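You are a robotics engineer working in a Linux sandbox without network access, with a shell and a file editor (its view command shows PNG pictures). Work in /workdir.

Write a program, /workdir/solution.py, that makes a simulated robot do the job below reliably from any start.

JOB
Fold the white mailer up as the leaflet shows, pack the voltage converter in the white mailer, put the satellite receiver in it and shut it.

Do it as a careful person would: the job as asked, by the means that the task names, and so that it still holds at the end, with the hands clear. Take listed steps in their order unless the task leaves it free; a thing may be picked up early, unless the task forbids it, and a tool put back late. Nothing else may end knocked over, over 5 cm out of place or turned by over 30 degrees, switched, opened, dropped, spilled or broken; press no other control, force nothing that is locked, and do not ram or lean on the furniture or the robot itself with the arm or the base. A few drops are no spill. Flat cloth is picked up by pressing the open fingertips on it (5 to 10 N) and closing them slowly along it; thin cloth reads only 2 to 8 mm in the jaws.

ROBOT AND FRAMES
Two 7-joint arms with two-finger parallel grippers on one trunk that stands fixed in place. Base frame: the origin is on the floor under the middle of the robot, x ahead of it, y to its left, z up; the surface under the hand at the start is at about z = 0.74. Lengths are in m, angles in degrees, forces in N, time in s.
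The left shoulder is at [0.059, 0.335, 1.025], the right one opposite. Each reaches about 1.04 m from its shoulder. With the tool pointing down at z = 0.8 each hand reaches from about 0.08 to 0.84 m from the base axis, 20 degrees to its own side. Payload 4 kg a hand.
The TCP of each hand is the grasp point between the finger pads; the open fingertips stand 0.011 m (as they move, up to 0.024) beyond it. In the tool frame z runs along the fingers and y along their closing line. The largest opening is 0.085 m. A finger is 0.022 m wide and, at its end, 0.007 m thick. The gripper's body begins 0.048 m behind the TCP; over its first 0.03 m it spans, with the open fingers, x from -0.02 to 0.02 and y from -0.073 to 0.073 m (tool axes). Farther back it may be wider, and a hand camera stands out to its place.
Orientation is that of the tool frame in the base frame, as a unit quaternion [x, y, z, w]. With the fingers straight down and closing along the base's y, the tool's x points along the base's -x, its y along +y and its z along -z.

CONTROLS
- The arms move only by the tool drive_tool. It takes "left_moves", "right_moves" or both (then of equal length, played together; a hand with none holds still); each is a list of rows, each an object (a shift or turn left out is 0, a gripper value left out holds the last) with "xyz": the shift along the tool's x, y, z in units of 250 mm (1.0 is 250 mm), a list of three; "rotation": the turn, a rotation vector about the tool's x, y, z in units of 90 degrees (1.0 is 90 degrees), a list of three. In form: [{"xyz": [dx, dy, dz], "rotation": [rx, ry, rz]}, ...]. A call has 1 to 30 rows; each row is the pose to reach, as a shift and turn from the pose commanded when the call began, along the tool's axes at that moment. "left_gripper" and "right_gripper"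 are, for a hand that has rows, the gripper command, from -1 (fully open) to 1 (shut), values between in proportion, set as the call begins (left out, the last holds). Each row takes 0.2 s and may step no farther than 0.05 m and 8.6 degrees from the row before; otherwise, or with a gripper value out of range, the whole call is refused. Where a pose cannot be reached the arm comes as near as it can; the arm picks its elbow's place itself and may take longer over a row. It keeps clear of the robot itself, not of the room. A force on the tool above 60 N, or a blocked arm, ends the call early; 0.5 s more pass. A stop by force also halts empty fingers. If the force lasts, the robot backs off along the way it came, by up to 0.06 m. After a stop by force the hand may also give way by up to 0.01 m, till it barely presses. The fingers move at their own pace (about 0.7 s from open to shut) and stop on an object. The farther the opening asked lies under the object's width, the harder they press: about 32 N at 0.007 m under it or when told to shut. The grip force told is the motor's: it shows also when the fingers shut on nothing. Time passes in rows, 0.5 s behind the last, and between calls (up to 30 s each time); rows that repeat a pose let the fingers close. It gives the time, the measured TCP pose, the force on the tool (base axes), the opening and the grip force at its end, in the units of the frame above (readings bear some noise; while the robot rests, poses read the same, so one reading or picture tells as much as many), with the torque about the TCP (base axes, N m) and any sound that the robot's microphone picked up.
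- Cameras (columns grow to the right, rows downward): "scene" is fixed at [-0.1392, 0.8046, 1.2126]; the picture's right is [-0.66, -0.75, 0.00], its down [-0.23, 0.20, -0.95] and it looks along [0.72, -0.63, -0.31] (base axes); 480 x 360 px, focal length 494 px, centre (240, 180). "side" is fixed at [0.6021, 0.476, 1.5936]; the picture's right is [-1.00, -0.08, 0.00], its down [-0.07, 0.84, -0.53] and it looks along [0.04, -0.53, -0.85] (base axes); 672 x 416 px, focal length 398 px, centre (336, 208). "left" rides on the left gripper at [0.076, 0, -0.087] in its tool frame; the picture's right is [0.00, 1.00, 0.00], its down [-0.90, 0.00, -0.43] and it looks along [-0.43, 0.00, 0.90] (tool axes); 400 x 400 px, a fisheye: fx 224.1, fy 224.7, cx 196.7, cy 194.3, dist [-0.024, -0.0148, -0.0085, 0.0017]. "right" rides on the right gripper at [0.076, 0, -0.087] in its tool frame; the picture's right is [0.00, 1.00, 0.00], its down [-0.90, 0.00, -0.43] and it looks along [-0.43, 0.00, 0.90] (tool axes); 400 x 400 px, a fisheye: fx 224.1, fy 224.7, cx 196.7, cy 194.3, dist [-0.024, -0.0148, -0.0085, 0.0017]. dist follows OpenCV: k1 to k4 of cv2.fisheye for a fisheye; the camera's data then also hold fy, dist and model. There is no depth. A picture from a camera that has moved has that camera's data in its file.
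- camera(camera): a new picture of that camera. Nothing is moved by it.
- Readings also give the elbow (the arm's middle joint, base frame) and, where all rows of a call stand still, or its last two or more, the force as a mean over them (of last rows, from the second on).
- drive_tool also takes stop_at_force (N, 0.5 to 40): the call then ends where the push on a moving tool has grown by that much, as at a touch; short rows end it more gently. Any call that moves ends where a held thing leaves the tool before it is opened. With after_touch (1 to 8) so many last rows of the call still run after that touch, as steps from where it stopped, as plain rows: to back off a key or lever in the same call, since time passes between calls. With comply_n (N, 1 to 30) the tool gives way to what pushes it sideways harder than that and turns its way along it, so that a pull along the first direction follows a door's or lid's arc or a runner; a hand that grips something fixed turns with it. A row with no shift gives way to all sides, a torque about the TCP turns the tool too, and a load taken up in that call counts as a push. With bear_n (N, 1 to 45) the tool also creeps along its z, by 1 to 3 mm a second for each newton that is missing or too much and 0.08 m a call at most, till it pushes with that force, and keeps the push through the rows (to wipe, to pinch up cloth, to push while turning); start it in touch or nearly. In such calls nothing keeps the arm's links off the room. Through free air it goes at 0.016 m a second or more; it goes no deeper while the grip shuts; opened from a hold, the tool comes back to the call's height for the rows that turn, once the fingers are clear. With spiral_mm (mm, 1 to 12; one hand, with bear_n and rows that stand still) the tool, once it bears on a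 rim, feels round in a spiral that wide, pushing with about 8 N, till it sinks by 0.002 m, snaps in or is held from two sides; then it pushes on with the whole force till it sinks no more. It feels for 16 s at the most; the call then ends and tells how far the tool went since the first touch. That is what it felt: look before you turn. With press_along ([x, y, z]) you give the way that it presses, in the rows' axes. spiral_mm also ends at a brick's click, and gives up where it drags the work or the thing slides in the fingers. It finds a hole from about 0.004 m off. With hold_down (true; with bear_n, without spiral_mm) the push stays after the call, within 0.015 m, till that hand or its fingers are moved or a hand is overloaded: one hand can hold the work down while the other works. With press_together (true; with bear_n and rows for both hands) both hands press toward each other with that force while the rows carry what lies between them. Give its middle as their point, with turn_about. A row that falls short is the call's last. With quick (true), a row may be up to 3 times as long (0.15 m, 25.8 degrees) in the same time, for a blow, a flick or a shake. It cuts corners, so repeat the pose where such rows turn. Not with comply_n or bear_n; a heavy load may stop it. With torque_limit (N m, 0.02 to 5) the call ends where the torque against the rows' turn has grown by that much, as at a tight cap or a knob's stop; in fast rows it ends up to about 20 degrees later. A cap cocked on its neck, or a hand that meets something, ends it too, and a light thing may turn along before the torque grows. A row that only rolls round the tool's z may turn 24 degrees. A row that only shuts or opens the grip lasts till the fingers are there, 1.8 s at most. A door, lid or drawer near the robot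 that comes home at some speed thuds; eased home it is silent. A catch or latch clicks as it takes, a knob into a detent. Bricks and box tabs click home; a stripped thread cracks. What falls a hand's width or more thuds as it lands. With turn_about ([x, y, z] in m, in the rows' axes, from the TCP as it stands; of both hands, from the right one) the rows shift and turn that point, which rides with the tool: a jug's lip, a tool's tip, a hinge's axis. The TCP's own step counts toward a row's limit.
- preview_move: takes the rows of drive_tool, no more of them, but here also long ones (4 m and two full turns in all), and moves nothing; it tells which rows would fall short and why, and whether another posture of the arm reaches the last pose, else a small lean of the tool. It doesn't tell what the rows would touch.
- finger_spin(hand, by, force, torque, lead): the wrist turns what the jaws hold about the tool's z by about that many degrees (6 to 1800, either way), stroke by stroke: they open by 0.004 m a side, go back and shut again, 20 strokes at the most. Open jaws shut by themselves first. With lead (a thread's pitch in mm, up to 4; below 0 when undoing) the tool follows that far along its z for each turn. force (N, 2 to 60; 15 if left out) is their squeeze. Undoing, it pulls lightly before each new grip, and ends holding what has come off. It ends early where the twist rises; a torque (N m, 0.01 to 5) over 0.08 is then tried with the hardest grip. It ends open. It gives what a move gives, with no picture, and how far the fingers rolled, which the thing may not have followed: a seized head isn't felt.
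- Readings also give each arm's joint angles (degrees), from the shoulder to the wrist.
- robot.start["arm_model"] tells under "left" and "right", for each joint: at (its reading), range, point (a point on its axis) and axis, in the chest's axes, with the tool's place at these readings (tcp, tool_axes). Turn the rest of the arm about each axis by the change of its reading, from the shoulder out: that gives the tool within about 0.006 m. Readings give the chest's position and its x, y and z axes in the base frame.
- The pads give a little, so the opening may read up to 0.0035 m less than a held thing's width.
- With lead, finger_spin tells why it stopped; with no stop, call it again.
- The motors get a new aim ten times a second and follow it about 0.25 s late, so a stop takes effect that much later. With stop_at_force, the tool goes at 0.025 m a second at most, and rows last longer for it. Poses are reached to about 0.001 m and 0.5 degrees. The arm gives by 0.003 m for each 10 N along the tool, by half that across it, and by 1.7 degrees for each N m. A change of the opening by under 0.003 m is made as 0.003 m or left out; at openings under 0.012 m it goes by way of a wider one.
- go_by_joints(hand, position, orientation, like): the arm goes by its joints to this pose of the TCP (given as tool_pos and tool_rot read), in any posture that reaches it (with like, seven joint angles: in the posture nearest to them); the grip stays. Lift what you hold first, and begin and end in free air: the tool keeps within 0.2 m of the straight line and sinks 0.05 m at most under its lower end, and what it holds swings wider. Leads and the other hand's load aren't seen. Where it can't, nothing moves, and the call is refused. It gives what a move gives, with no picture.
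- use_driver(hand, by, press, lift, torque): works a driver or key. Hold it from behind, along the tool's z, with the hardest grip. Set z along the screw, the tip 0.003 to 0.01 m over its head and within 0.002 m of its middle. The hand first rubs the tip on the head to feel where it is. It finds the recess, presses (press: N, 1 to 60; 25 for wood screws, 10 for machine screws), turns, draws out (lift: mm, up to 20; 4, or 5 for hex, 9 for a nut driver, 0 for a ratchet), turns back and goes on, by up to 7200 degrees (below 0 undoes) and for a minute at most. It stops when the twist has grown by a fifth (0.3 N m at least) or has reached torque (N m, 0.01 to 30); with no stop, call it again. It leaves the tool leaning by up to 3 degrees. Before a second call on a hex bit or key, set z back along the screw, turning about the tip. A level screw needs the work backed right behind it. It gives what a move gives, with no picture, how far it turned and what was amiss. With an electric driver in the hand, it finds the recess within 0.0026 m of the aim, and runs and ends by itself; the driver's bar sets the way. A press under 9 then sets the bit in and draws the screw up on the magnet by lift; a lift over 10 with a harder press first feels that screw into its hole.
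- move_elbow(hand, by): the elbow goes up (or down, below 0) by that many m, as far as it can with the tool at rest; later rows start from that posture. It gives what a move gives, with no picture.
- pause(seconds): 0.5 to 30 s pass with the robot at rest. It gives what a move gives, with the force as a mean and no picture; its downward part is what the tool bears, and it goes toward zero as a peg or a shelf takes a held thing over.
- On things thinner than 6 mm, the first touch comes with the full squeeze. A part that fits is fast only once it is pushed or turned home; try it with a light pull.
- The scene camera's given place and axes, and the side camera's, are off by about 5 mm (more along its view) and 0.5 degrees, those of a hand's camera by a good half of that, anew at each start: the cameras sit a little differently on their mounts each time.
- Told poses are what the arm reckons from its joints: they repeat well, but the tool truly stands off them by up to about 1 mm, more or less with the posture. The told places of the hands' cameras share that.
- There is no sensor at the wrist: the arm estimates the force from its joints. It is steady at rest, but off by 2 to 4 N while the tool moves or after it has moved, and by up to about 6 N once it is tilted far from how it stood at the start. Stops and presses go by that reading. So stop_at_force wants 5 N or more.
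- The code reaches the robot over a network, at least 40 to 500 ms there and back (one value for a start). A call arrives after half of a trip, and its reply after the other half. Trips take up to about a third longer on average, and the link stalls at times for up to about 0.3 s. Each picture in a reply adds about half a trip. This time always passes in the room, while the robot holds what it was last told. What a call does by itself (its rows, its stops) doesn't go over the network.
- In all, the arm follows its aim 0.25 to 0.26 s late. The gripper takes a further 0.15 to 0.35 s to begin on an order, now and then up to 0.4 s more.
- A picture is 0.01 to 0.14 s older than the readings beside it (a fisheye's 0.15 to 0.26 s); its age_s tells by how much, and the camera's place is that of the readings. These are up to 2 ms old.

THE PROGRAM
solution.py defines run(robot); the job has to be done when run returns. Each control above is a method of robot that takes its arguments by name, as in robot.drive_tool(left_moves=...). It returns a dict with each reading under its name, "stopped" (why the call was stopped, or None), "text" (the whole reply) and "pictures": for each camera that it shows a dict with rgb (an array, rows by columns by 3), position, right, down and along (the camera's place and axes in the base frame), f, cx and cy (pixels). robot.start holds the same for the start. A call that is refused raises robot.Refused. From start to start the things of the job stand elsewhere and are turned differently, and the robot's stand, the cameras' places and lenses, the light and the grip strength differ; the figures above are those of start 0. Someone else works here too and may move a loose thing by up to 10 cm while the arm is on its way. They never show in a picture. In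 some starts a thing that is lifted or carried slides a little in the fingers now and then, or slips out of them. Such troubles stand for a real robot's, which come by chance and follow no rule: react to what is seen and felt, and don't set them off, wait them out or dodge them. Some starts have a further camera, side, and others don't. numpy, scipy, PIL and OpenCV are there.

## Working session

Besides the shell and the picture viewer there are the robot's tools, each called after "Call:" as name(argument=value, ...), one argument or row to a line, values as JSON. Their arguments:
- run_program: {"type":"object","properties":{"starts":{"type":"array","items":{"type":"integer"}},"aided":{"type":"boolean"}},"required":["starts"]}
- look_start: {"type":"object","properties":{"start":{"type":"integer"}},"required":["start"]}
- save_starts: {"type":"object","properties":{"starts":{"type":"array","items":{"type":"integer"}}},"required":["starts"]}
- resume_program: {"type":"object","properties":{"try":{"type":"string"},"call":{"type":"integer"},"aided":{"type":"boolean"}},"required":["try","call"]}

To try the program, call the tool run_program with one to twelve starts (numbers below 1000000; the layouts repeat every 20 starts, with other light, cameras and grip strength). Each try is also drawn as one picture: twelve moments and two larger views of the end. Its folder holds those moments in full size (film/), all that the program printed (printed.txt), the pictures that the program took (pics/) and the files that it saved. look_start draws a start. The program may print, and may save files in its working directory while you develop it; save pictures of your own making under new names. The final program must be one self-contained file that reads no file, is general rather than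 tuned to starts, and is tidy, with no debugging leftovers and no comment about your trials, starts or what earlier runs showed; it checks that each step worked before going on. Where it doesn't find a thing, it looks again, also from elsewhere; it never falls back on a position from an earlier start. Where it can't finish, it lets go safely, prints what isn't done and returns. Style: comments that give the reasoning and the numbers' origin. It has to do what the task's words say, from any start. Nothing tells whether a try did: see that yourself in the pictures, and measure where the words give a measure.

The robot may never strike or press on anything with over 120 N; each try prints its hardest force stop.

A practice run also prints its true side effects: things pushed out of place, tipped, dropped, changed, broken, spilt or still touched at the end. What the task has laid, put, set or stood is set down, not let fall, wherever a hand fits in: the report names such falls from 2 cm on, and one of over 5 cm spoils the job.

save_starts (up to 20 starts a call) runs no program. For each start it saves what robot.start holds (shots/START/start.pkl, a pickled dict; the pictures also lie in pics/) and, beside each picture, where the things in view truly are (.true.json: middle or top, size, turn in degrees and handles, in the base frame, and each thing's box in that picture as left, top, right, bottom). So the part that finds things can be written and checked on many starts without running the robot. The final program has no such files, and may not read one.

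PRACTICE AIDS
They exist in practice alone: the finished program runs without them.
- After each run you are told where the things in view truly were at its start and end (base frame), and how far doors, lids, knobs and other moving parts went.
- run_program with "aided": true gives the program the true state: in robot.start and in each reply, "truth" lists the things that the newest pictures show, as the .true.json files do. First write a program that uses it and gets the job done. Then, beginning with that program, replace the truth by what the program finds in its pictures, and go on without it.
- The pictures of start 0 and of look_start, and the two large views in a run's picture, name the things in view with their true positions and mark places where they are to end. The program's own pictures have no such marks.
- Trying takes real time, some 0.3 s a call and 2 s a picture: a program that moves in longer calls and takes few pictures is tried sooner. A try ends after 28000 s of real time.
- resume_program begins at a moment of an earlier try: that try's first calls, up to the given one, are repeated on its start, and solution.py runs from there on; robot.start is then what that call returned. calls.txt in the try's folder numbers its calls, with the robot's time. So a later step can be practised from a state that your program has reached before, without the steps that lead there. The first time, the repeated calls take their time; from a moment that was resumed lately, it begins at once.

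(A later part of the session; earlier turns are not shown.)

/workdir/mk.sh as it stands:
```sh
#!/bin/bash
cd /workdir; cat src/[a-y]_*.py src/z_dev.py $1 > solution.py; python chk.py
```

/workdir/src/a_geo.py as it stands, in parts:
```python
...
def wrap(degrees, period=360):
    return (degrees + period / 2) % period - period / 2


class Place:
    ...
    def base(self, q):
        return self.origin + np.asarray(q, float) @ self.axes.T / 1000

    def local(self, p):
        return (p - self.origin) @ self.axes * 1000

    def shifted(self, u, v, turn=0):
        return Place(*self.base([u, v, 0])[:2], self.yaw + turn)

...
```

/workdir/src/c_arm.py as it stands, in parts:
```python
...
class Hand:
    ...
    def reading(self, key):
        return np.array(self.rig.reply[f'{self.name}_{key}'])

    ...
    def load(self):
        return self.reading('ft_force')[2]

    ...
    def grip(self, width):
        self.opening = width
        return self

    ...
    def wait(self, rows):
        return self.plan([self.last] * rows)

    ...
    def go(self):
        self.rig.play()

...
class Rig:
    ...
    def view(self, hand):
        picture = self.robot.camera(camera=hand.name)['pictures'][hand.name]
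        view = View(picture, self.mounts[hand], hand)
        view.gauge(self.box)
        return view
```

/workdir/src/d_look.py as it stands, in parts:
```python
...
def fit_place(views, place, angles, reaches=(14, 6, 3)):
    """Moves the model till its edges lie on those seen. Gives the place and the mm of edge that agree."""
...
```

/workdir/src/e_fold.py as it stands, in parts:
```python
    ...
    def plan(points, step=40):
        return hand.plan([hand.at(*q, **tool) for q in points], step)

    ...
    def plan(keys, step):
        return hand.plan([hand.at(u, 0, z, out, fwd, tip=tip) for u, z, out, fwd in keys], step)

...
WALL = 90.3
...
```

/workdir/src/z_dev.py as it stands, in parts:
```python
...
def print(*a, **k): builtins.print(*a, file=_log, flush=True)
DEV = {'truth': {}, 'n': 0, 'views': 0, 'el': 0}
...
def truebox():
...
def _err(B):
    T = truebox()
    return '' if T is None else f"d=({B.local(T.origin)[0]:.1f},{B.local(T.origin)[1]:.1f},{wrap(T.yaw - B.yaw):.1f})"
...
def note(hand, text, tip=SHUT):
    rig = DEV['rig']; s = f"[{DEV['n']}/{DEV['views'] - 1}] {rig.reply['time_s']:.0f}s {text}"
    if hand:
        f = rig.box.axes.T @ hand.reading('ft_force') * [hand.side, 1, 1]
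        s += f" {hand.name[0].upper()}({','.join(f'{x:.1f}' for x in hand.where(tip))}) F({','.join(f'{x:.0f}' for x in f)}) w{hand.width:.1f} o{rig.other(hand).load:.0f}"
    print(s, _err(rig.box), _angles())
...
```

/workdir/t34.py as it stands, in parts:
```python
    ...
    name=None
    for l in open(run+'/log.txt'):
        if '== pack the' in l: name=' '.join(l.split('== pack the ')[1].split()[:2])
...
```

View /workdir/v/a.png

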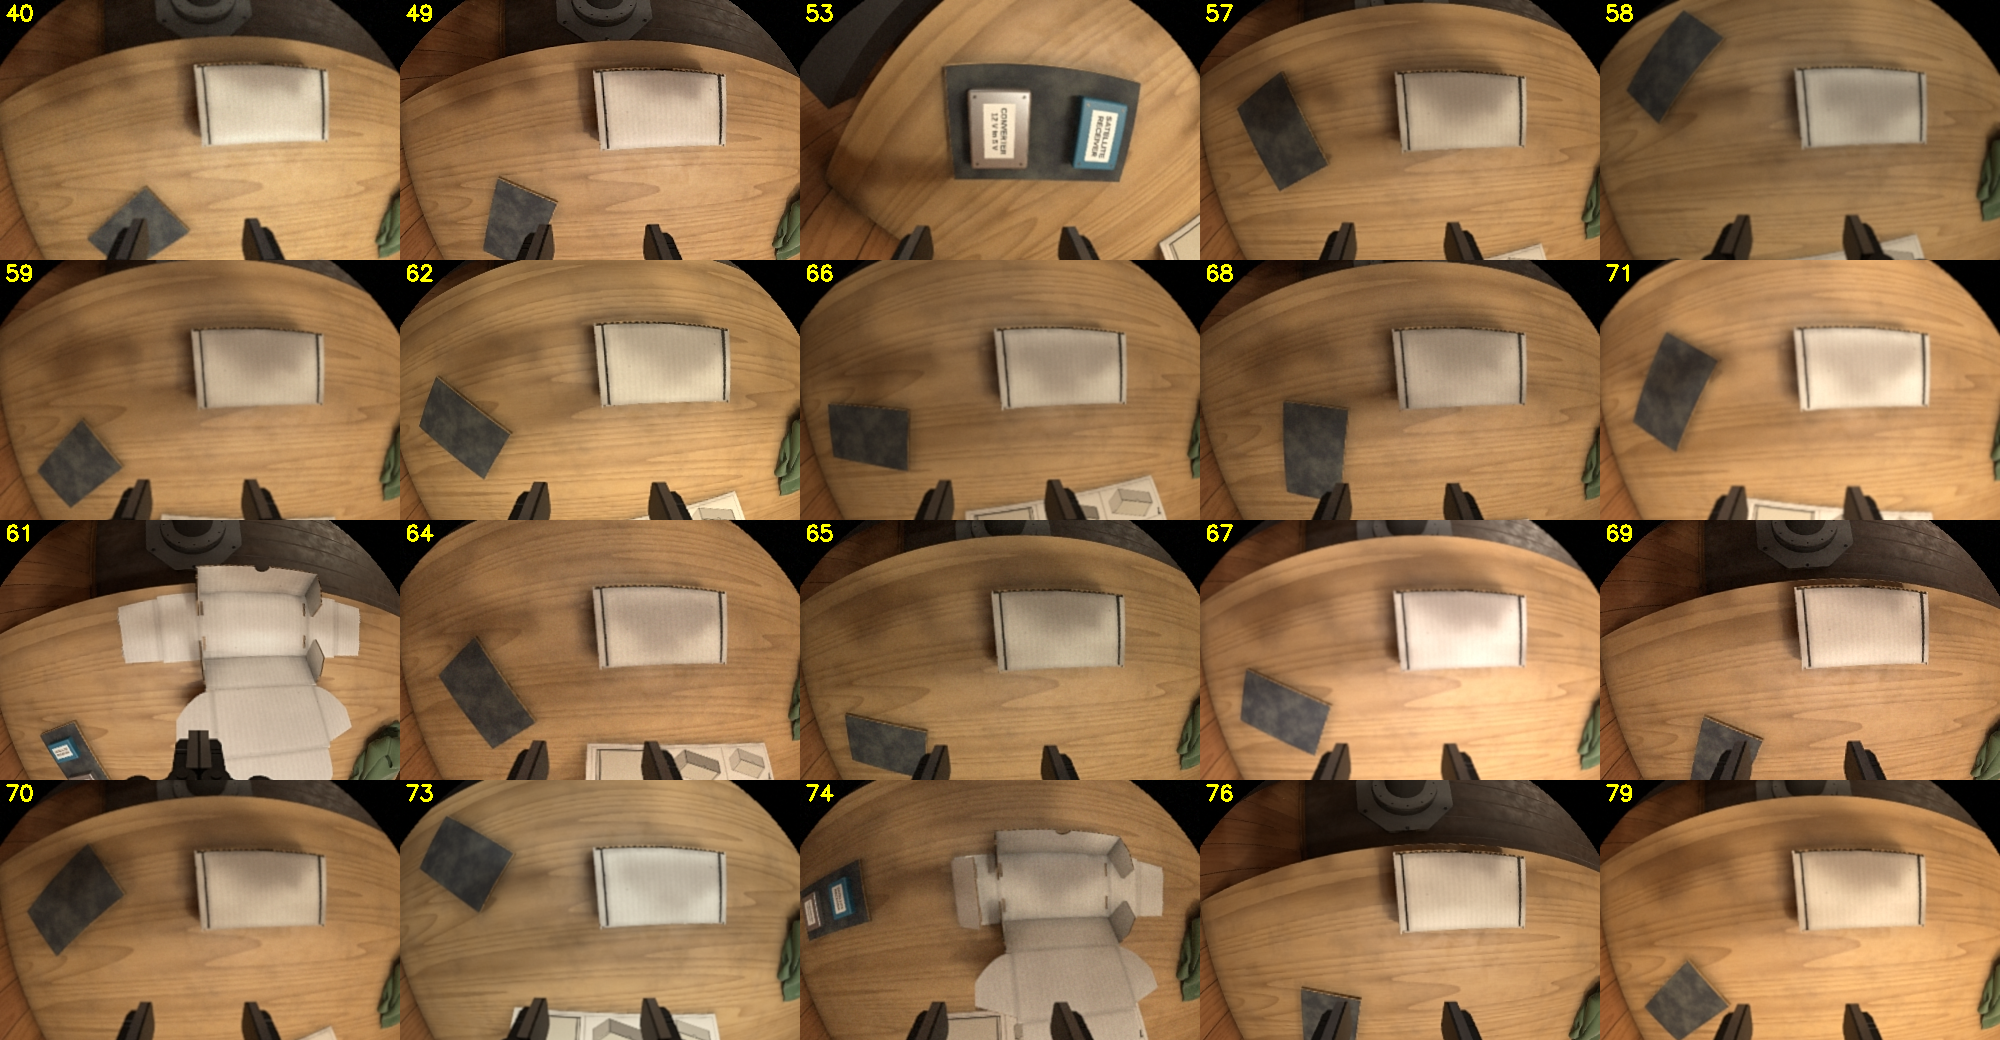

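```bash
cd /workdir; grep -H -E 's shut R' runs/07[0-6]_start*/log.txt | sed 's#runs/##; s#/log.txt##' | cut -c1-150 | awk '{print $1,$4,$5,$6,$7,$8,$9,$10}' | tail -32; cat rs.py; python - <<'E'
import pickle,numpy as np
for r,ns in (('74',range(148,152)),('70',range(128,132)),('79',range(138,142)),('64',range(136,140))):
    f=open(f'/workdir/runs/078_start{r}/trace.pkl','rb'); T=[]
    try:
        while 1: T.append(pickle.load(f))
    except EOFError: pass
    for t in T:
        if t['n'] in ns: print(r,t['n'],len(t['args'].get('right_moves',[])),t['args'].get('right_gripper'),np.round(t['widths'],1),t['F'],{k[13:]:round(v) for k,v in t['was'][0].items() if 'right' in k and 'wing' not in k})
E
```

```text
070_start43:[129/31] R(90.8,36.3,25.8) F(0,0,2) w9.6 o5 d=(0.6,2.4,-0.0) RIW=103 RWT=77
070_start45:[193/43] R(88.7,38.3,26.5) F(-1,0,0) w3.0 o-1 d=(-70.5,0.9,0.4) ROW=2 RWT=42
070_start45:[202/43] R(89.3,37.8,26.5) F(-1,-0,0) w3.0 o-1 d=(-71.0,0.2,0.2) BW=60 RWT=24
070_start45:[209/43] R(88.9,37.9,26.6) F(-1,2,-0) w3.0 o-1 d=(-71.5,0.2,0.2) RWT=23 RIW=64
070_start49:[140/31] R(90.8,35.9,26.5) F(-1,-2,1) w9.6 o4 d=(0.8,2.5,0.2) LFE=87 LBE=82
070_start51:[137/31] R(90.2,36.2,27.3) F(4,1,-0) w9.6 o2 d=(0.2,3.6,0.5) LBE=83 LFE=87
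070_start52:[132/31] R(89.4,36.5,26.7) F(-2,-0,1) w9.6 o6 d=(-0.8,0.6,0.2) RIW=103 RWT=77
070_start54:[136/35] R(89.8,36.4,28.7) F(-1,-4,3) w9.6 o7 d=(0.8,14.6,2.0) LBE=87 RWT=65
070_start54:[142/35] R(90.0,36.8,26.4) F(-1,-3,-1) w9.3 o6 d=(0.5,14.7,1.2) BW=86 LFE=91
070_start55:[127/31] R(91.1,36.7,27.4) F(1,-1,-1) w9.2 o9 d=(1.9,1.4,0.4)  
070_start56:[149/37] R(90.3,36.7,26.8) F(1,-0,-2) w9.7 o6 d=(-0.7,2.9,0.0) RWT=79 RIW=101
071_start41:[142/31] R(89.9,37.4,27.0) F(-2,3,1) w9.5 o8 d=(0.1,0.8,0.0) RIW=105 RWT=76
071_start44:[132/29] R(90.4,36.7,27.3) F(-1,1,0) w9.2 o9 d=(0.3,2.5,-0.0) RIW=106 RWT=75
071_start45:[164/39] R(90.3,37.6,26.7) F(-2,-2,-1) w9.6 o5 d=(-0.3,2.6,0.3)  
071_start46:[141/31] R(89.9,36.6,27.7) F(-3,0,1) w9.2 o9 d=(-0.2,2.1,0.6)  
071_start47:[142/33] R(90.0,36.9,27.3) F(1,-3,2) w9.5 o6 d=(-0.1,1.1,0.2) RIW=100 RWT=80
071_start49:[181/38] R(91.4,37.9,27.5) F(2,-3,4) w9.6 o12 d=(2.6,3.5,1.8) RIW=114 RWT=66
071_start49:[188/38] R(90.4,37.6,27.4) F(1,-1,3) w9.2 o10 d=(1.3,3.5,1.1) RIW=115 RWT=65
071_start49:[195/38] R(89.5,38.1,27.2) F(0,-2,2) w9.2 o10 d=(0.4,3.9,0.8) RIW=115 RWT=64
071_start50:[132/27] R(90.7,36.3,26.9) F(-0,1,2) w9.5 o5 d=(0.2,1.8,-0.1) LBE=85 RIW=103
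071_start56:[155/37] R(90.0,38.5,27.0) F(-0,0,-1) w9.2 o10 d=(-1.0,1.3,0.1)  
072_start48:[184/6] R(89.0,36.7,27.0) F(-1,1,1) w9.7 o1 d=(-0.5,2.8,0.5) RIW=102 RWT=78
076_start40:[152/35] R(89.7,37.2,26.3) F(-1,0,-1) w9.2 o8 d=(-0.6,0.9,0.1)  
076_start49:[145/33] R(90.1,37.4,27.2) F(-1,3,3) w9.6 o5 d=(0.0,0.7,-0.1)  
076_start53:[133/29] R(89.8,36.1,27.4) F(-2,-1,-2) w9.6 o6 d=(-0.2,0.8,0.0) RIW=103 RWT=77
076_start57:[145/33] R(90.8,36.6,27.3) F(-1,-2,3) w9.3 o7 d=(0.6,0.5,-0.2)  
076_start58:[150/35] R(92.1,37.3,28.1) F(4,-2,2) w9.6 o9 d=(1.1,7.6,2.6) RWT=66 
076_start59:[161/37] R(89.5,37.1,27.4) F(-2,2,-0) w9.6 o9 d=(-0.6,0.3,-0.3) RIW=104 RWT=77
076_start62:[155/35] R(89.8,37.6,27.2) F(-1,1,1) w9.3 o10 d=(-0.2,1.9,0.3) RIW=106 RWT=74
076_start66:[144/31] R(89.9,37.3,27.3) F(-2,-1,2) w9.7 o9 d=(-0.0,2.2,0.3) RIW=105 RWT=76
076_start68:[153/35] R(90.2,37.2,27.2) F(0,-0,2) w9.1 o5 d=(0.1,0.4,0.0)  
076_start71:[141/31] R(89.7,36.7,27.0) F(-4,2,-0) w9.6 o3 d=(-0.3,1.8,0.0) LBE=86 
# usage: python rs.py RUN N body.py  -> solution.py that resumes with the state after call N and runs body(rig)
import sys,pickle,subprocess,numpy as np
run,N,body=sys.argv[1],int(sys.argv[2]),sys.argv[3]
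f=open(f'runs/{run}/trace.pkl','rb'); T=[]
try:
    while 1: T.append(pickle.load(f))
except EOFError: pass
t=next((t for t in T if t['n']>N),T[-1])
try: model=pickle.load(open(f'runs/{run}/model.pkl','rb'))
except Exception: model=pickle.load(open('shots/4/start.pkl','rb'))['arm_model']
s=f'''
def _run(robot):
    DEV['n']={N}
    robot.start.setdefault('arm_model',{model!r})
    rig=Rig(robot); rig.box=Place(*{tuple(map(float,t['box']))}); rig.angles={ {k:float(v) for k,v in t['angles'].items()} }
    for h,m,a in zip(rig.hands,{[m.tolist() for m in t['mounts']]},{[[a.tolist() for a in x] for x in t['aims']]}):
        rig.mounts[h]=np.array(m); h.aim=np.array(a[0]),np.array(a[1])
    body(rig)
'''
open('/tmp/extra.py','w').write(s+open(body).read()); subprocess.run(['./mk.sh','/tmp/extra.py'])
74 148 3 0.7647058823529411 [20.7 10.9] [[-1.5, 0.0, 11.6], [0.6, -2.5, 2.1]] {'right back ear': 89, 'right outer wall': 89, 'right wall top': 72, 'right inner wall': 98, 'right front ear': 90}
74 149 3 1.0 [20.7  9.2] [[-1.3, 0.6, 11.8], [1.0, -1.5, 0.6]] {'right back ear': 90, 'right outer wall': 90, 'right wall top': 69, 'right inner wall': 110, 'right front ear': 90}
74 150 11 0.6235294117647059 [21.3 16.5] [[-1.2, -0.7, 10.1], [0.1, -1.7, 8.6]] {'right back ear': 90, 'right outer wall': 90, 'right wall top': 68, 'right inner wall': 112, 'right front ear': 90}
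74 151 4 1.0 [20.7 10.4] [[-0.9, -1.1, 10.4], [-0.8, -3.0, 8.7]] {'right back ear': 90, 'right outer wall': 90, 'right wall top': 65, 'right inner wall': 109, 'right front ear': 90}
70 128 3 0.7647058823529411 [19.2  9.2] [[0.4, -0.5, 5.6], [0.6, -0.6, 0.3]] {'right back ear': 90, 'right outer wall': 90, 'right inner wall': 100, 'right wall top': 71, 'right front ear': 90}
70 129 3 1.0 [19.2  9.2] [[0.4, -0.8, 5.6], [0.5, 2.7, 0.3]] {'right back ear': 90, 'right outer wall': 90, 'right inner wall': 111, 'right wall top': 69, 'right front ear': 90}
70 130 11 0.6235294117647059 [19.2 16.8] [[0.6, -0.3, 6.0], [2.5, -1.7, 6.3]] {'right back ear': 90, 'right outer wall': 90, 'right inner wall': 111, 'right wall top': 69, 'right front ear': 90}
70 131 4 1.0 [20.   9.6] [[1.3, 1.1, 5.9], [-0.7, 0.2, 5.7]] {'right back ear': 90, 'right outer wall': 90, 'right inner wall': 109, 'right wall top': 66, 'right front ear': 90}
79 138 3 0.7647058823529411 [18.9 10.5] [[1.1, 1.1, 10.1], [0.4, -2.3, 1.1]] {'right inner wall': 96, 'right front ear': 90, 'right wall top': 75, 'right back ear': 90, 'right outer wall': 89}
79 139 3 1.0 [18.9  9.2] [[1.1, 1.0, 10.0], [0.2, -1.9, 3.0]] {'right inner wall': 110, 'right front ear': 90, 'right wall top': 69, 'right back ear': 90, 'right outer wall': 90}
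79 140 11 0.6235294117647059 [18.9 14.1] [[1.7, 0.6, 8.9], [0.0, -2.3, 5.3]] {'right inner wall': 111, 'right front ear': 90, 'right wall top': 69, 'right back ear': 90, 'right outer wall': 90}
79 141 4 1.0 [18.9 10.5] [[-0.2, 0.6, 10.5], [-1.4, -2.7, 4.7]] {'right inner wall': 108, 'right front ear': 90, 'right wall top': 68, 'right back ear': 90, 'right outer wall': 90}
64 136 3 0.7647058823529411 [20.  12.4] [[-0.4, -0.2, 9.2], [0.5, 0.4, 1.5]] {'right back ear': 89, 'right inner wall': 80, 'right wall top': 86, 'right outer wall': 89, 'right front ear': 89}
64 137 3 1.0 [20.   9.2] [[-0.8, 0.2, 9.4], [1.3, 1.0, 2.0]] {'right back ear': 90, 'right inner wall': 106, 'right wall top': 70, 'right outer wall': 90, 'right front ear': 90}
64 138 11 0.6235294117647059 [20.  16.3] [[-0.7, 0.0, 9.6], [1.2, 5.0, 2.0]] {'right back ear': 90, 'right inner wall': 111, 'right wall top': 69, 'right outer wall': 90, 'right front ear': 90}
64 139 4 1.0 [20.   9.2] [[-1.8, -0.1, 11.4], [3.4, 2.1, -0.5]] {'right back ear': 90, 'right inner wall': 101, 'right wall top': 72, 'right outer wall': 89, 'right front ear': 90}
```

```bash
cd /workdir; cat > /tmp/b.py <<'E'
def body(rig):
    hand=rig.right
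    def at(v, z, fwd): return hand.at(WALL, v, z, fwd=fwd)
    note(hand,'start')
    def show(t):
        note(hand,t); print('     ',{k[13:]:round(v['now'],1) for k,v in DEV['truth'].items() if 'now' in v and ('right' in k or 'left' in k) and 'wing' not in k and v['now']>5}, hand.reading('grasp_force'), rig.left.reading('ft_force'))
    hand.grip(16).plan([at(0,22,8)]*3).go(); show('open')
    for k in [(5,24.5,14),(10,27,20),(17.5,30,27.5),(25,33,35),(31,34.5,40),(37,36,45),(37,31.5,45),(37,27,45)]:
        hand.plan([at(*k)]).go(); show(str(k))
    hand.grip(0).wait(4).go(); show('shut')
E
python rs.py 078_start74 149 /tmp/b.py
```

```text
(no output)
```

Call:
resume_program(
  try="078_start74",
  call=149,
  aided=true,
)

```text
start 74: the program ran to its end; ended at 298 s after 10 calls; force stops 0; side effects: pm box left back ear is still touched; pm box right side is still touched; pm box right inner is still touched; pm box left front ear is still touched; picture: runs/079_start74/film.png
truly, at the start (base frame, m): white mailer middle [0.352, 0.044, 0.741], turned -126.0 degrees; voltage converter middle [0.429, -0.382, 0.761], turned 1.0 degrees; white mailer inside top [0.355, 0.042, 0.743], turned -126.0 degrees; satellite receiver middle [0.427, -0.288, 0.761], turned 1.0 degrees; small work board middle [0.428, -0.335, 0.746], turned 1.0 degrees; white mailer left lid wing middle [0.549, 0.029, 0.741], turned to 0.0 degrees (shut 90.0, open 0.0); white mailer left back ear middle [0.486, 0.087, 0.741], turned to 0.0 degrees (shut 90.0, open 0.0); mailer leaflet middle [0.78, 0.049, 0.873], turned -90.0 degrees; white mailer lid middle [0.487, -0.055, 0.741], turned to -0.0 degrees (shut 90.0, open 0.0); white mailer back wall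 middle [0.42, -0.006, 0.741], turned to -0.0 degrees (shut 90.0, open 0.0); white mailer tuck flap middle [0.551, -0.102, 0.741], turned to -0.0 degrees (shut 90.0, open 0.0); white mailer left outer wall middle [0.425, 0.144, 0.741], turned to -0.0 degrees (shut 90.0, open 0.0); white mailer left wall top middle [0.445, 0.172, 0.741], turned to 0.0 degrees (shut 90.0, open 0.0); white mailer left inner wall middle [0.465, 0.198, 0.741], turned to 0.0 degrees (shut 90.0, open 0.0); white mailer right lid wing middle [0.425, -0.139, 0.741], turned to 0.0 degrees (shut 90.0, open 0.0); white mailer right back ear middle [0.352, -0.097, 0.741], turned to 0.0 degrees (shut 90.0, open 0.0)
truly, at the end (base frame, m): white mailer middle [0.464, 0.085, 0.741], turned -87.0 degrees; voltage converter middle [0.429, -0.382, 0.761], turned 1.0 degrees; white mailer inside top [0.468, 0.086, 0.743], turned -87.0 degrees; satellite receiver middle [0.427, -0.288, 0.761], turned 1.0 degrees; white mailer right inner wall middle [0.468, -0.001, 0.775], turned to 116.4 degrees (shut 90.0, open 0.0); white mailer right outer wall middle [0.468, -0.008, 0.772], turned to 90.4 degrees (shut 90.0, open 0.0); white mailer right wall top middle [0.468, -0.004, 0.804], turned to 63.4 degrees (shut 90.0, open 0.0); white mailer right back ear middle [0.498, -0.003, 0.77], turned to 89.9 degrees (shut 90.0, open 0.0); white mailer right front ear middle [0.439, -0.006, 0.77], turned to 89.9 degrees (shut 90.0, open 0.0); white mailer left front ear middle [0.43, 0.176, 0.77], turned to 84.2 degrees (shut 90.0, open 0.0); white mailer left back ear middle [0.489, 0.179, 0.77], turned to 85.3 degrees (shut 90.0, open 0.0); white mailer left lid wing middle [0.511, 0.192, 0.855], turned to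 -0.0 degrees (shut 90.0, open 0.0); white mailer left outer wall middle [0.458, 0.209, 0.742], turned to 0.2 degrees (shut 90.0, open 0.0); white mailer right lid wing middle [0.521, -0.016, 0.855], turned to 1.3 degrees (shut 90.0, open 0.0); white mailer left wall top middle [0.456, 0.243, 0.742], turned to 0.1 degrees (shut 90.0, open 0.0); white mailer back wall middle [0.517, 0.088, 0.772], turned to 90.9 degrees (shut 90.0, open 0.0)
truly, parts that move: white mailer left lid wing turns from 90 (shut) to 0 (open) degrees: 0 at the start, 0 to 0 on the way, -0 at the end; white mailer left back ear turns from 90 (shut) to 0 (open) degrees: 0 at the start, -2 to 166.8 on the way, 85.3 at the end; white mailer lid turns from 90 (shut) to 0 (open) degrees: -0 at the start, -0 to 14.9 on the way, 0.2 at the end; white mailer back wall turns from 90 (shut) to 0 (open) degrees: -0 at the start, -0 to 94.5 on the way, 90.9 at the end; white mailer tuck flap turns from 90 (shut) to 0 (open) degrees: -0 at the start, -0 to -0 on the way, -0 at the end; white mailer left outer wall turns from 90 (shut) to 0 (open) degrees: -0 at the start, -0.2 to 0.3 on the way, 0.2 at the end; white mailer left wall top turns from 90 (shut) to 0 (open) degrees: 0 at the start, -0.5 to 0.1 on the way, 0.1 at the end; white mailer left inner wall turns from 90 (shut) to 0 (open) degrees: 0 at the start, 0 to 0.6 on the way, 0.5 at the end
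```

```bash
cd /workdir; cat $(ls -d runs/* | tail -1)/log.txt | cut -c1-220
```

```text
[149/-1] 288s start R(88.9,-0.5,20.2) F(1,1,1) w9.2 o12 d=(-1.3,-0.9,-0.4) RIW=112 ROW=90 RWT=68 RFE=90 RBE=90 LBE=90 LFE=91 FW=91
[150/-1] 289s open R(89.0,-0.7,21.1) F(-2,0,0) w16.8 o12 d=(-1.1,-0.5,-0.2) RIW=109
      {'right inner wall': 108.6, 'right outer wall': 89.7, 'right wall top': 66.3, 'right front ear': 89.5, 'right back ear': 89.5, 'left back ear': 89.7, 'left front ear': 90.9} 0.9 [-1.4  0.  11.5]
[151/-1] 290s (5, 24.5, 14) R(90.2,5.5,23.4) F(-1,0,0) w16.8 o12 d=(-0.3,1.2,0.7) RWT=66
      {'right inner wall': 109.0, 'right outer wall': 89.7, 'right wall top': 65.7, 'right front ear': 89.5, 'right back ear': 89.5, 'left back ear': 89.2, 'left front ear': 90.0} 1.0 [-0.8 -1.  11.8]
[152/-1] 290s (10, 27, 20) R(89.3,9.4,26.0) F(-2,0,1) w16.8 o12 d=(-0.0,1.5,1.0) 
      {'right inner wall': 108.2, 'right outer wall': 89.6, 'right wall top': 64.9, 'right front ear': 89.5, 'right back ear': 89.5, 'left back ear': 88.9, 'left front ear': 89.6} 0.8 [-0.7 -1.4 11.8]
[153/-1] 291s (17.5, 30, 27.5) R(90.2,17.1,29.1) F(-0,-0,-0) w16.8 o12 d=(0.9,3.7,2.1) LFE=88
      {'right inner wall': 108.4, 'right outer wall': 89.6, 'right wall top': 64.4, 'right front ear': 89.5, 'right back ear': 89.5, 'left back ear': 87.8, 'left front ear': 87.9} 0.4 [-1.2 -0.6 12.5]
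[154/-1] 292s (25, 33, 35) R(89.2,24.7,32.4) F(-1,1,0) w16.8 o10 d=(1.9,5.8,3.2) LBE=87 BW=90
      {'right inner wall': 106.5, 'right outer wall': 89.4, 'right wall top': 63.2, 'right front ear': 89.5, 'right back ear': 89.5, 'left back ear': 86.7, 'left front ear': 86.3} 1.0 [-0.4 -1.  10.5]
[155/-1] 293s (31, 34.5, 40) R(89.8,30.9,33.5) F(-1,-1,1) w16.8 o11 d=(2.8,7.5,4.0) LFE=85
      {'right inner wall': 107.1, 'right outer wall': 89.4, 'right wall top': 63.3, 'right front ear': 89.5, 'right back ear': 89.5, 'left back ear': 85.9, 'left front ear': 85.0} 0.7 [ 0.2 -0.8 11.3]
[156/-1] 294s (37, 36, 45) R(89.4,37.0,35.0) F(2,0,1) w16.8 o11 d=(2.7,9.7,5.1) 
      {'right inner wall': 107.2, 'right outer wall': 90.2, 'right wall top': 63.2, 'right front ear': 89.7, 'right back ear': 89.7, 'left back ear': 85.2, 'left front ear': 83.8} 1.7 [ 0.  -0.2 10.9]
[157/-1] 295s (37, 31.5, 45) R(89.7,37.3,31.6) F(1,1,5) w16.5 o11 d=(2.7,9.7,5.1) 
      {'right inner wall': 107.0, 'right outer wall': 90.4, 'right wall top': 64.7, 'right front ear': 89.9, 'right back ear': 89.9, 'left back ear': 85.2, 'left front ear': 83.8} 1.4 [ 0.  -0.3 10.6]
[158/-1] 296s (37, 27, 45) R(90.4,37.4,28.3) F(2,0,9) w16.5 o11 d=(2.7,9.7,5.1) 
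      {'right inner wall': 107.8, 'right outer wall': 90.3, 'right wall top': 65.4, 'right front ear': 89.8, 'right back ear': 89.8, 'left back ear': 85.2, 'left front ear': 83.8} 1.1 [ 0.  -0.1 10.8]
[159/-1] 298s shut R(90.4,36.2,28.2) F(4,-2,9) w10.4 o10 d=(1.5,10.3,3.8) RIW=116
      {'right inner wall': 116.4, 'right outer wall': 90.4, 'right wall top': 63.4, 'right front ear': 89.9, 'right back ear': 89.9, 'left back ear': 85.3, 'left front ear': 84.2} 19.5 [-0.6 -0.7 10.2]
[159/-1] 298s END d=(1.5,10.3,3.8) 
```

```bash
cd /workdir; cat > /tmp/b.py <<'E'
def body(rig):
    hand=rig.right
    def at(v, z, fwd): return hand.at(WALL, v, z, fwd=fwd)
    def show(t):
        note(hand,t); print('     ',{k[13:]:round(v['now'],1) for k,v in DEV['truth'].items() if 'now' in v and ('right' in k or 'wall'==k[-4:]) and 'wing' not in k and 'ear' not in k and v['now']>5}, hand.reading('grasp_force'), hand.reading('ft_torque'))
    hand.grip(16).plan([at(0, 22, 8)] * 3 + [at(10, 27, 20), at(25, 33, 35), at(37, 36, 45)], 10)
    hand.plan([at(37, 27, 45)], 5).go(); show('27')
    for z in (24,21):
        hand.plan([at(37, z, 45)], 5).go(); show(str(z))
    hand.grip(0).wait(4).go(); show('shut')
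    for z in (12,8,5):
        hand.plan([at(37, z, 45)], 3).go(); show(f'{z} clicks {rig.clicks}')
        if rig.clicks>=2: break
E
python rs.py 078_start74 149 /tmp/b.py
```

```text
(no output)
```

Call:
resume_program(
  try="078_start74",
  call=149,
  aided=true,
)

```text
start 74: the program ran to its end; ended at 298 s after 7 calls; force stops 0; side effects: pm box left back ear is still touched; pm box right side is still touched; pm box right roll is still touched; pm box right inner is still touched; pm box left front ear is still touched; picture: runs/080_start74/film.png
truly, at the start (base frame, m): white mailer middle [0.352, 0.044, 0.741], turned -126.0 degrees; voltage converter middle [0.429, -0.382, 0.761], turned 1.0 degrees; white mailer inside top [0.355, 0.042, 0.743], turned -126.0 degrees; satellite receiver middle [0.427, -0.288, 0.761], turned 1.0 degrees; small work board middle [0.428, -0.335, 0.746], turned 1.0 degrees; white mailer left lid wing middle [0.549, 0.029, 0.741], turned to 0.0 degrees (shut 90.0, open 0.0); white mailer left back ear middle [0.486, 0.087, 0.741], turned to 0.0 degrees (shut 90.0, open 0.0); mailer leaflet middle [0.78, 0.049, 0.873], turned -90.0 degrees; white mailer lid middle [0.487, -0.055, 0.741], turned to -0.0 degrees (shut 90.0, open 0.0); white mailer back wall middle [0.42, -0.006, 0.741], turned to -0.0 degrees (shut 90.0, open 0.0); white mailer tuck flap middle [0.551, -0.102, 0.741], turned to -0.0 degrees (shut 90.0, open 0.0); white mailer left outer wall middle [0.425, 0.144, 0.741], turned to -0.0 degrees (shut 90.0, open 0.0); white mailer left wall top middle [0.445, 0.172, 0.741], turned to 0.0 degrees (shut 90.0, open 0.0); white mailer left inner wall middle [0.465, 0.198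, 0.741], turned to 0.0 degrees (shut 90.0, open 0.0); white mailer right lid wing middle [0.425, -0.139, 0.741], turned to 0.0 degrees (shut 90.0, open 0.0); white mailer right back ear middle [0.352, -0.097, 0.741], turned to 0.0 degrees (shut 90.0, open 0.0)
truly, at the end (base frame, m): white mailer middle [0.464, 0.084, 0.741], turned -86.0 degrees; voltage converter middle [0.429, -0.382, 0.761], turned 1.0 degrees; white mailer inside top [0.468, 0.085, 0.743], turned -86.0 degrees; satellite receiver middle [0.427, -0.288, 0.761], turned 1.0 degrees; white mailer right inner wall middle [0.47, -0.002, 0.775], turned to 113.7 degrees (shut 90.0, open 0.0); white mailer right outer wall middle [0.47, -0.009, 0.772], turned to 90.3 degrees (shut 90.0, open 0.0); white mailer right wall top middle [0.47, -0.005, 0.804], turned to 66.2 degrees (shut 90.0, open 0.0); white mailer right back ear middle [0.5, -0.003, 0.77], turned to 89.8 degrees (shut 90.0, open 0.0); white mailer right front ear middle [0.441, -0.007, 0.77], turned to 89.8 degrees (shut 90.0, open 0.0); white mailer left front ear middle [0.428, 0.175, 0.77], turned to 83.6 degrees (shut 90.0, open 0.0); white mailer left back ear middle [0.488, 0.178, 0.77], turned to 84.9 degrees (shut 90.0, open 0.0); white mailer left lid wing middle [0.51, 0.192, 0.855], turned to -0.0 degrees (shut 90.0, open 0.0); white mailer left outer wall middle [0.456, 0.208, 0.742], turned to 0.2 degrees (shut 90.0, open 0.0); white mailer left wall top middle [0.454, 0.242, 0.742], turned to 0.1 degrees (shut 90.0, open 0.0); white mailer back wall middle [0.518, 0.088, 0.772], turned to 90.8 degrees (shut 90.0, open 0.0); white mailer front wall middle [0.411, 0.081, 0.772], turned to 91.4 degrees (shut 90.0, open 0.0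)
truly, parts that move: white mailer left lid wing turns from 90 (shut) to 0 (open) degrees: 0 at the start, 0 to 0 on the way, -0 at the end; white mailer left back ear turns from 90 (shut) to 0 (open) degrees: 0 at the start, 0 to 89.5 on the way, 84.9 at the end; white mailer lid turns from 90 (shut) to 0 (open) degrees: -0 at the start, -0 to -0 on the way, -0 at the end; white mailer back wall turns from 90 (shut) to 0 (open) degrees: -0 at the start, -0 to 90.8 on the way, 90.8 at the end; white mailer tuck flap turns from 90 (shut) to 0 (open) degrees: -0 at the start, -0 to -0 on the way, -0 at the end; white mailer left outer wall turns from 90 (shut) to 0 (open) degrees: -0 at the start, -0 to 0.3 on the way, 0.2 at the end; white mailer left wall top turns from 90 (shut) to 0 (open) degrees: 0 at the start, 0 to 0.1 on the way, 0.1 at the end; white mailer left inner wall turns from 90 (shut) to 0 (open) degrees: 0 at the start, 0 to 0 on the way, 0 at the end
```

```bash
cd /workdir; cat $(ls -d runs/* | tail -1)/log.txt | cut -c1-220
```

```text
[150/-1] 291s 27 R(90.6,37.4,28.6) F(2,0,9) w16.5 o10 d=(2.9,9.7,5.1) RIW=109 ROW=90 RWT=65 RFE=90 RBE=90 LBE=85 LFE=84 FW=91 BW=90
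      {'right inner wall': 108.8, 'right outer wall': 90.4, 'right wall top': 64.7, 'front wall': 91.4, 'back wall': 90.4} 1.2 [0.14 0.42 0.18]
[151/-1] 292s 24 R(90.7,37.4,28.4) F(2,-1,15) w16.5 o10 d=(2.9,9.7,5.1) 
      {'right inner wall': 108.8, 'right outer wall': 90.4, 'right wall top': 64.7, 'front wall': 91.4, 'back wall': 90.4} 0.6 [0.08 0.65 0.16]
[152/-1] 293s 21 R(90.7,37.2,28.2) F(3,-1,20) w16.5 o10 d=(2.9,9.7,5.1) 
      {'right inner wall': 108.8, 'right outer wall': 90.4, 'right wall top': 64.7, 'front wall': 91.4, 'back wall': 90.4} 1.3 [0.05 0.82 0.18]
[153/-1] 295s shut R(91.6,37.0,27.7) F(5,0,20) w11.5 o10 d=(2.9,10.0,5.2) RIW=116
      {'right inner wall': 116.0, 'right outer wall': 90.4, 'right wall top': 63.7, 'front wall': 91.4, 'back wall': 90.4} 22.7 [0.14 1.1  0.84]
[154/-1] 296s 12 clicks 0 R(91.4,37.1,27.6) F(9,-3,39) w11.2 o9 d=(2.9,10.0,5.2) 
      {'right inner wall': 116.5, 'right outer wall': 90.4, 'right wall top': 63.3, 'front wall': 91.4, 'back wall': 90.4} 22.4 [0.28 0.62 1.15]
[155/-1] 297s 8 clicks 0 R(91.2,37.9,23.8) F(9,-5,40) w10.9 o9 d=(2.7,10.5,4.8) 
      {'right inner wall': 113.8, 'right outer wall': 90.4, 'right wall top': 66.1, 'front wall': 91.4, 'back wall': 90.8} 21.7 [0.11 0.36 1.32]
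[156/-1] 298s 5 clicks 0 R(91.1,37.8,23.3) F(10,-5,46) w10.9 o10 d=(2.6,10.6,4.7) 
      {'right inner wall': 113.7, 'right outer wall': 90.3, 'right wall top': 66.2, 'front wall': 91.4, 'back wall': 90.8} 21.8 [0.12 0.44 1.35]
[156/-1] 298s END d=(2.6,10.6,4.7) 
```

```bash
cd /workdir; cat > /tmp/b.py <<'E'
def body(rig):
    hand=rig.right
    def at(v, z, fwd): return hand.at(WALL, v, z, fwd=fwd)
    def show(t):
        note(hand,t); print('     ',{k[13:]:round(v['now'],1) for k,v in DEV['truth'].items() if 'now' in v and ('right' in k or 'wall'==k[-4:]) and 'wing' not in k and 'ear' not in k and v['now']>5}, hand.reading('grasp_force'), hand.reading('ft_torque'))
    hand.grip(16).plan([at(0, 22, 8)] * 3 + [at(10, 27, 20), at(25, 33, 35), at(37, 36, 45)], 10).go()
    vs=[rig.view(h) for h in rig.hands]
    for v in ([vs[0]],[vs[1]],vs):
        box,s=fit_place(v,rig.box,rig.angles); note(None,f'fit {s:.0f} {_err(box)}')
    T=truebox(); T=T.shifted(0,-T.local(rig.box.base([90,0,0]))[1]*0-16)
    def at(v, z, fwd): return hand.at(WALL, v, z, fwd=fwd, place=T)
    hand.plan([at(37, 36, 45), at(37, 27, 45)], 5).go(); show('27')
    hand.grip(0).wait(4).go(); show('shut')
    for z in (12,8,5):
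        hand.plan([at(37, z, 45)], 3).go(); show(f'{z} clicks {rig.clicks}')
        if rig.clicks>=2: break
E
python rs.py 078_start74 149 /tmp/b.py
```

```text
(no output)
```

Call:
resume_program(
  try="078_start74",
  call=149,
  aided=true,
)

```text
start 74: the program ran to its end; ended at 298 s after 8 calls; force stops 0; side effects: pm box left back ear is still touched; pm box right side is still touched; pm box right roll is still touched; pm box right inner is still touched; pm box left front ear is still touched; picture: runs/081_start74/film.png
truly, at the start (base frame, m): white mailer middle [0.352, 0.044, 0.741], turned -126.0 degrees; voltage converter middle [0.429, -0.382, 0.761], turned 1.0 degrees; white mailer inside top [0.355, 0.042, 0.743], turned -126.0 degrees; satellite receiver middle [0.427, -0.288, 0.761], turned 1.0 degrees; small work board middle [0.428, -0.335, 0.746], turned 1.0 degrees; white mailer left lid wing middle [0.549, 0.029, 0.741], turned to 0.0 degrees (shut 90.0, open 0.0); white mailer left back ear middle [0.486, 0.087, 0.741], turned to 0.0 degrees (shut 90.0, open 0.0); mailer leaflet middle [0.78, 0.049, 0.873], turned -90.0 degrees; white mailer lid middle [0.487, -0.055, 0.741], turned to -0.0 degrees (shut 90.0, open 0.0); white mailer back wall middle [0.42, -0.006, 0.741], turned to -0.0 degrees (shut 90.0, open 0.0); white mailer tuck flap middle [0.551, -0.102, 0.741], turned to -0.0 degrees (shut 90.0, open 0.0); white mailer left outer wall middle [0.425, 0.144, 0.741], turned to -0.0 degrees (shut 90.0, open 0.0); white mailer left wall top middle [0.445, 0.172, 0.741], turned to 0.0 degrees (shut 90.0, open 0.0); white mailer left inner wall middle [0.465, 0.198, 0.741], turned to 0.0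 degrees (shut 90.0, open 0.0); white mailer right lid wing middle [0.425, -0.139, 0.741], turned to 0.0 degrees (shut 90.0, open 0.0); white mailer right back ear middle [0.352, -0.097, 0.741], turned to 0.0 degrees (shut 90.0, open 0.0)
truly, at the end (base frame, m): white mailer middle [0.464, 0.084, 0.741], turned -86.0 degrees; voltage converter middle [0.429, -0.382, 0.761], turned 1.0 degrees; white mailer inside top [0.468, 0.084, 0.743], turned -86.0 degrees; satellite receiver middle [0.427, -0.288, 0.761], turned 1.0 degrees; white mailer right inner wall middle [0.471, -0.003, 0.775], turned to 110.9 degrees (shut 90.0, open 0.0); white mailer right outer wall middle [0.471, -0.009, 0.772], turned to 90.0 degrees (shut 90.0, open 0.0); white mailer right wall top middle [0.471, -0.006, 0.804], turned to 69.1 degrees (shut 90.0, open 0.0); white mailer right front ear middle [0.442, -0.008, 0.77], turned to 89.5 degrees (shut 90.0, open 0.0); white mailer left front ear middle [0.427, 0.174, 0.77], turned to 83.0 degrees (shut 90.0, open 0.0); white mailer left back ear middle [0.487, 0.178, 0.77], turned to 84.6 degrees (shut 90.0, open 0.0); white mailer left lid wing middle [0.509, 0.192, 0.855], turned to 0.0 degrees (shut 90.0, open 0.0); white mailer left outer wall middle [0.454, 0.207, 0.742], turned to 0.3 degrees (shut 90.0, open 0.0); white mailer left wall top middle [0.452, 0.241, 0.742], turned to 0.1 degrees (shut 90.0, open 0.0); white mailer back wall middle [0.518, 0.088, 0.772], turned to 90.6 degrees (shut 90.0, open 0.0); white mailer front wall middle [0.411, 0.08, 0.772], turned to 91.4 degrees (shut 90.0, open 0.0); white mailer lid middle [0.517, 0.088, 0.855], turned to -0.3 degrees (shut 90.0, open 0.0)
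truly, parts that move: white mailer left lid wing turns from 90 (shut) to 0 (open) degrees: 0 at the start, 0 to 0 on the way, 0 at the end; white mailer left back ear turns from 90 (shut) to 0 (open) degrees: 0 at the start, 0 to 89.5 on the way, 84.6 at the end; white mailer lid turns from 90 (shut) to 0 (open) degrees: -0 at the start, -0.3 to -0 on the way, -0.3 at the end; white mailer back wall turns from 90 (shut) to 0 (open) degrees: -0 at the start, -0 to 90.6 on the way, 90.6 at the end; white mailer tuck flap turns from 90 (shut) to 0 (open) degrees: -0 at the start, -0 to -0 on the way, -0 at the end; white mailer left outer wall turns from 90 (shut) to 0 (open) degrees: -0 at the start, -0 to 0.3 on the way, 0.3 at the end; white mailer left wall top turns from 90 (shut) to 0 (open) degrees: 0 at the start, 0 to 0.1 on the way, 0.1 at the end; white mailer left inner wall turns from 90 (shut) to 0 (open) degrees: 0 at the start, 0 to 0 on the way, 0 at the end
```

```bash
cd /workdir; r=$(ls runs | tail -1); cat runs/$r/log.txt | cut -c1-220; python vt.py $r 0 1
```

```text
[152/1] 291s fit 46 d=(3.3,-0.4,-0.1) d=(3.0,10.5,5.4) RIW=107 ROW=90 RWT=63 RFE=90 RBE=90 LBE=85 LFE=84 FW=91 BW=90
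[152/1] 291s fit 0 d=(0.6,1.6,1.1) d=(3.0,10.5,5.4) 
[152/1] 291s fit 50 d=(3.1,-0.2,0.1) d=(3.0,10.5,5.4) 
[153/1] 293s 27 R(90.2,39.4,25.7) F(-1,-0,3) w16.5 o10 d=(3.1,10.5,5.5) RWT=66
      {'right inner wall': 108.0, 'right outer wall': 89.7, 'right wall top': 65.9, 'front wall': 91.4, 'back wall': 90.4} 0.9 [ 0.02  0.25 -0.01]
[154/1] 295s shut R(91.1,39.6,25.6) F(3,2,2) w9.2 o10 d=(3.1,10.5,5.5) RIW=114
      {'right inner wall': 113.5, 'right outer wall': 90.2, 'right wall top': 66.4, 'front wall': 91.4, 'back wall': 90.5} 25.9 [-0.28  0.69 -0.08]
[155/1] 296s 12 clicks 0 R(91.1,39.9,25.2) F(6,-4,34) w9.2 o9 d=(3.1,10.5,5.5) 
      {'right inner wall': 113.0, 'right outer wall': 90.1, 'right wall top': 66.9, 'front wall': 91.4, 'back wall': 90.5} 25.3 [-0.33  0.2  -0.08]
[156/1] 297s 8 clicks 0 R(91.2,39.8,24.6) F(7,-6,38) w9.5 o9 d=(3.1,10.5,5.5) 
      {'right inner wall': 111.6, 'right outer wall': 90.1, 'right wall top': 68.4, 'front wall': 91.4, 'back wall': 90.6} 25.8 [-0.42  0.    0.01]
[157/1] 298s 5 clicks 0 R(91.2,39.8,24.1) F(8,-7,44) w9.5 o9 d=(3.1,10.5,5.5) RWT=69
      {'right inner wall': 111.0, 'right outer wall': 90.0, 'right wall top': 69.1, 'front wall': 91.4, 'back wall': 90.6} 25.4 [-0.38 -0.02  0.07]
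[157/1] 298s END d=(3.1,10.5,5.5) 
```

View /workdir/v/a.png

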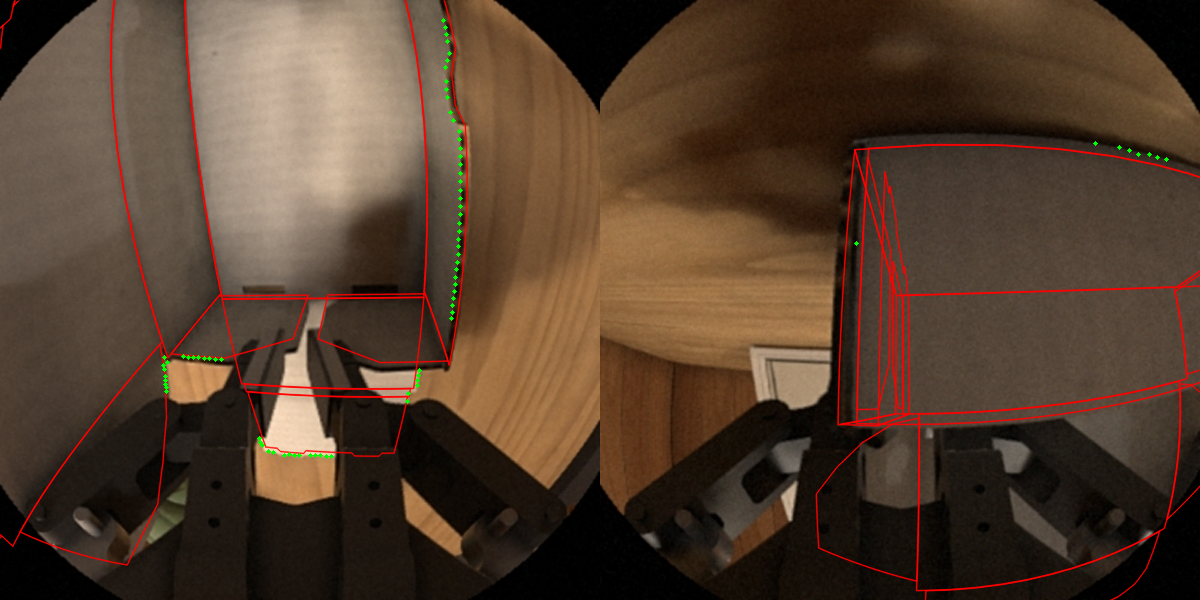

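```bash
cd /workdir; cat > /tmp/b.py <<'E'
def body(rig):
    hand=rig.right; turn=0
    def at(v, z, fwd): return hand.at(WALL+0.3*turn, v, z, fwd=fwd, yaw=turn)
    def show(t):
        note(hand,t); print('     ',{k[13:]:round(v['now'],1) for k,v in DEV['truth'].items() if 'now' in v and ('right' in k) and 'wing' not in k and 'ear' not in k and v['now']>5}, hand.reading('grasp_force'), hand.reading('ft_torque'))
    hand.grip(16).plan([at(0, 22, 8)] * 3 + [at(10, 27, 20), at(25, 33, 35), at(37, 36, 45)], 10).go()
    box,s=fit_place([rig.view(rig.left)],rig.box,rig.angles); note(None,f'fit {s:.0f} {_err(box)}')
    turn=wrap(box.yaw-rig.box.yaw)
    hand.plan([at(37, 36, 45), at(37, 27, 45)], 5).go(); show('27')
    for z in (24,21):
        hand.plan([at(37, z, 45)], 5).go(); show(str(z))
    hand.grip(0).wait(4).go(); show('shut')
    for z in (12,8,5):
        hand.plan([at(37, z, 45)], 3).go(); show(f'{z} clicks {rig.clicks}')
        if rig.clicks>=2: break
E
python rs.py 078_start74 149 /tmp/b.py
```

```text
(no output)
```

Call:
resume_program(
  try="078_start74",
  call=149,
  aided=true,
)

```text
start 74: the program ran to its end; ended at 299 s after 9 calls; force stops 0; side effects: pm box left back ear is still touched; pm box right side is still touched; pm box right roll is still touched; pm box right inner is still touched; pm box left front ear is still touched; picture: runs/082_start74/film.png
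truly, at the start (base frame, m): white mailer middle [0.352, 0.044, 0.741], turned -126.0 degrees; voltage converter middle [0.429, -0.382, 0.761], turned 1.0 degrees; white mailer inside top [0.355, 0.042, 0.743], turned -126.0 degrees; satellite receiver middle [0.427, -0.288, 0.761], turned 1.0 degrees; small work board middle [0.428, -0.335, 0.746], turned 1.0 degrees; white mailer left lid wing middle [0.549, 0.029, 0.741], turned to 0.0 degrees (shut 90.0, open 0.0); white mailer left back ear middle [0.486, 0.087, 0.741], turned to 0.0 degrees (shut 90.0, open 0.0); mailer leaflet middle [0.78, 0.049, 0.873], turned -90.0 degrees; white mailer lid middle [0.487, -0.055, 0.741], turned to -0.0 degrees (shut 90.0, open 0.0); white mailer back wall middle [0.42, -0.006, 0.741], turned to -0.0 degrees (shut 90.0, open 0.0); white mailer tuck flap middle [0.551, -0.102, 0.741], turned to -0.0 degrees (shut 90.0, open 0.0); white mailer left outer wall middle [0.425, 0.144, 0.741], turned to -0.0 degrees (shut 90.0, open 0.0); white mailer left wall top middle [0.445, 0.172, 0.741], turned to 0.0 degrees (shut 90.0, open 0.0); white mailer left inner wall middle [0.465, 0.198, 0.741], turned to 0.0 degrees (shut 90.0, open 0.0); white mailer right lid wing middle [0.425, -0.139, 0.741], turned to 0.0 degrees (shut 90.0, open 0.0); white mailer right back ear middle [0.352, -0.097, 0.741], turned to 0.0 degrees (shut 90.0, open 0.0)
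truly, at the end (base frame, m): white mailer middle [0.464, 0.084, 0.741], turned -86.0 degrees; voltage converter middle [0.429, -0.382, 0.761], turned 1.0 degrees; white mailer inside top [0.468, 0.084, 0.743], turned -86.0 degrees; satellite receiver middle [0.427, -0.288, 0.761], turned 1.0 degrees; white mailer right inner wall middle [0.47, -0.003, 0.775], turned to 110.7 degrees (shut 90.0, open 0.0); white mailer right outer wall middle [0.471, -0.009, 0.772], turned to 90.0 degrees (shut 90.0, open 0.0); white mailer right wall top middle [0.471, -0.006, 0.804], turned to 69.3 degrees (shut 90.0, open 0.0); white mailer right front ear middle [0.441, -0.009, 0.77], turned to 89.5 degrees (shut 90.0, open 0.0); white mailer left front ear middle [0.427, 0.174, 0.77], turned to 83.1 degrees (shut 90.0, open 0.0); white mailer left back ear middle [0.487, 0.178, 0.77], turned to 84.7 degrees (shut 90.0, open 0.0); white mailer left lid wing middle [0.509, 0.192, 0.855], turned to 0.0 degrees (shut 90.0, open 0.0); white mailer left outer wall middle [0.454, 0.207, 0.742], turned to 0.3 degrees (shut 90.0, open 0.0); white mailer left wall top middle [0.451, 0.241, 0.742], turned to 0.1 degrees (shut 90.0, open 0.0); white mailer back wall middle [0.517, 0.088, 0.772], turned to 90.4 degrees (shut 90.0, open 0.0); white mailer front wall middle [0.411, 0.079, 0.772], turned to 91.4 degrees (shut 90.0, open 0.0); white mailer lid middle [0.517, 0.088, 0.855], turned to -0.3 degrees (shut 90.0, open 0.0)
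truly, parts that move: white mailer left lid wing turns from 90 (shut) to 0 (open) degrees: 0 at the start, 0 to 0 on the way, 0 at the end; white mailer left back ear turns from 90 (shut) to 0 (open) degrees: 0 at the start, 0 to 89.5 on the way, 84.7 at the end; white mailer lid turns from 90 (shut) to 0 (open) degrees: -0 at the start, -0.3 to -0 on the way, -0.3 at the end; white mailer back wall turns from 90 (shut) to 0 (open) degrees: -0 at the start, -0 to 90.4 on the way, 90.4 at the end; white mailer tuck flap turns from 90 (shut) to 0 (open) degrees: -0 at the start, -0 to -0 on the way, -0 at the end; white mailer left outer wall turns from 90 (shut) to 0 (open) degrees: -0 at the start, -0 to 0.3 on the way, 0.3 at the end; white mailer left wall top turns from 90 (shut) to 0 (open) degrees: 0 at the start, 0 to 0.1 on the way, 0.1 at the end; white mailer left inner wall turns from 90 (shut) to 0 (open) degrees: 0 at the start, 0 to 0 on the way, 0 at the end
```

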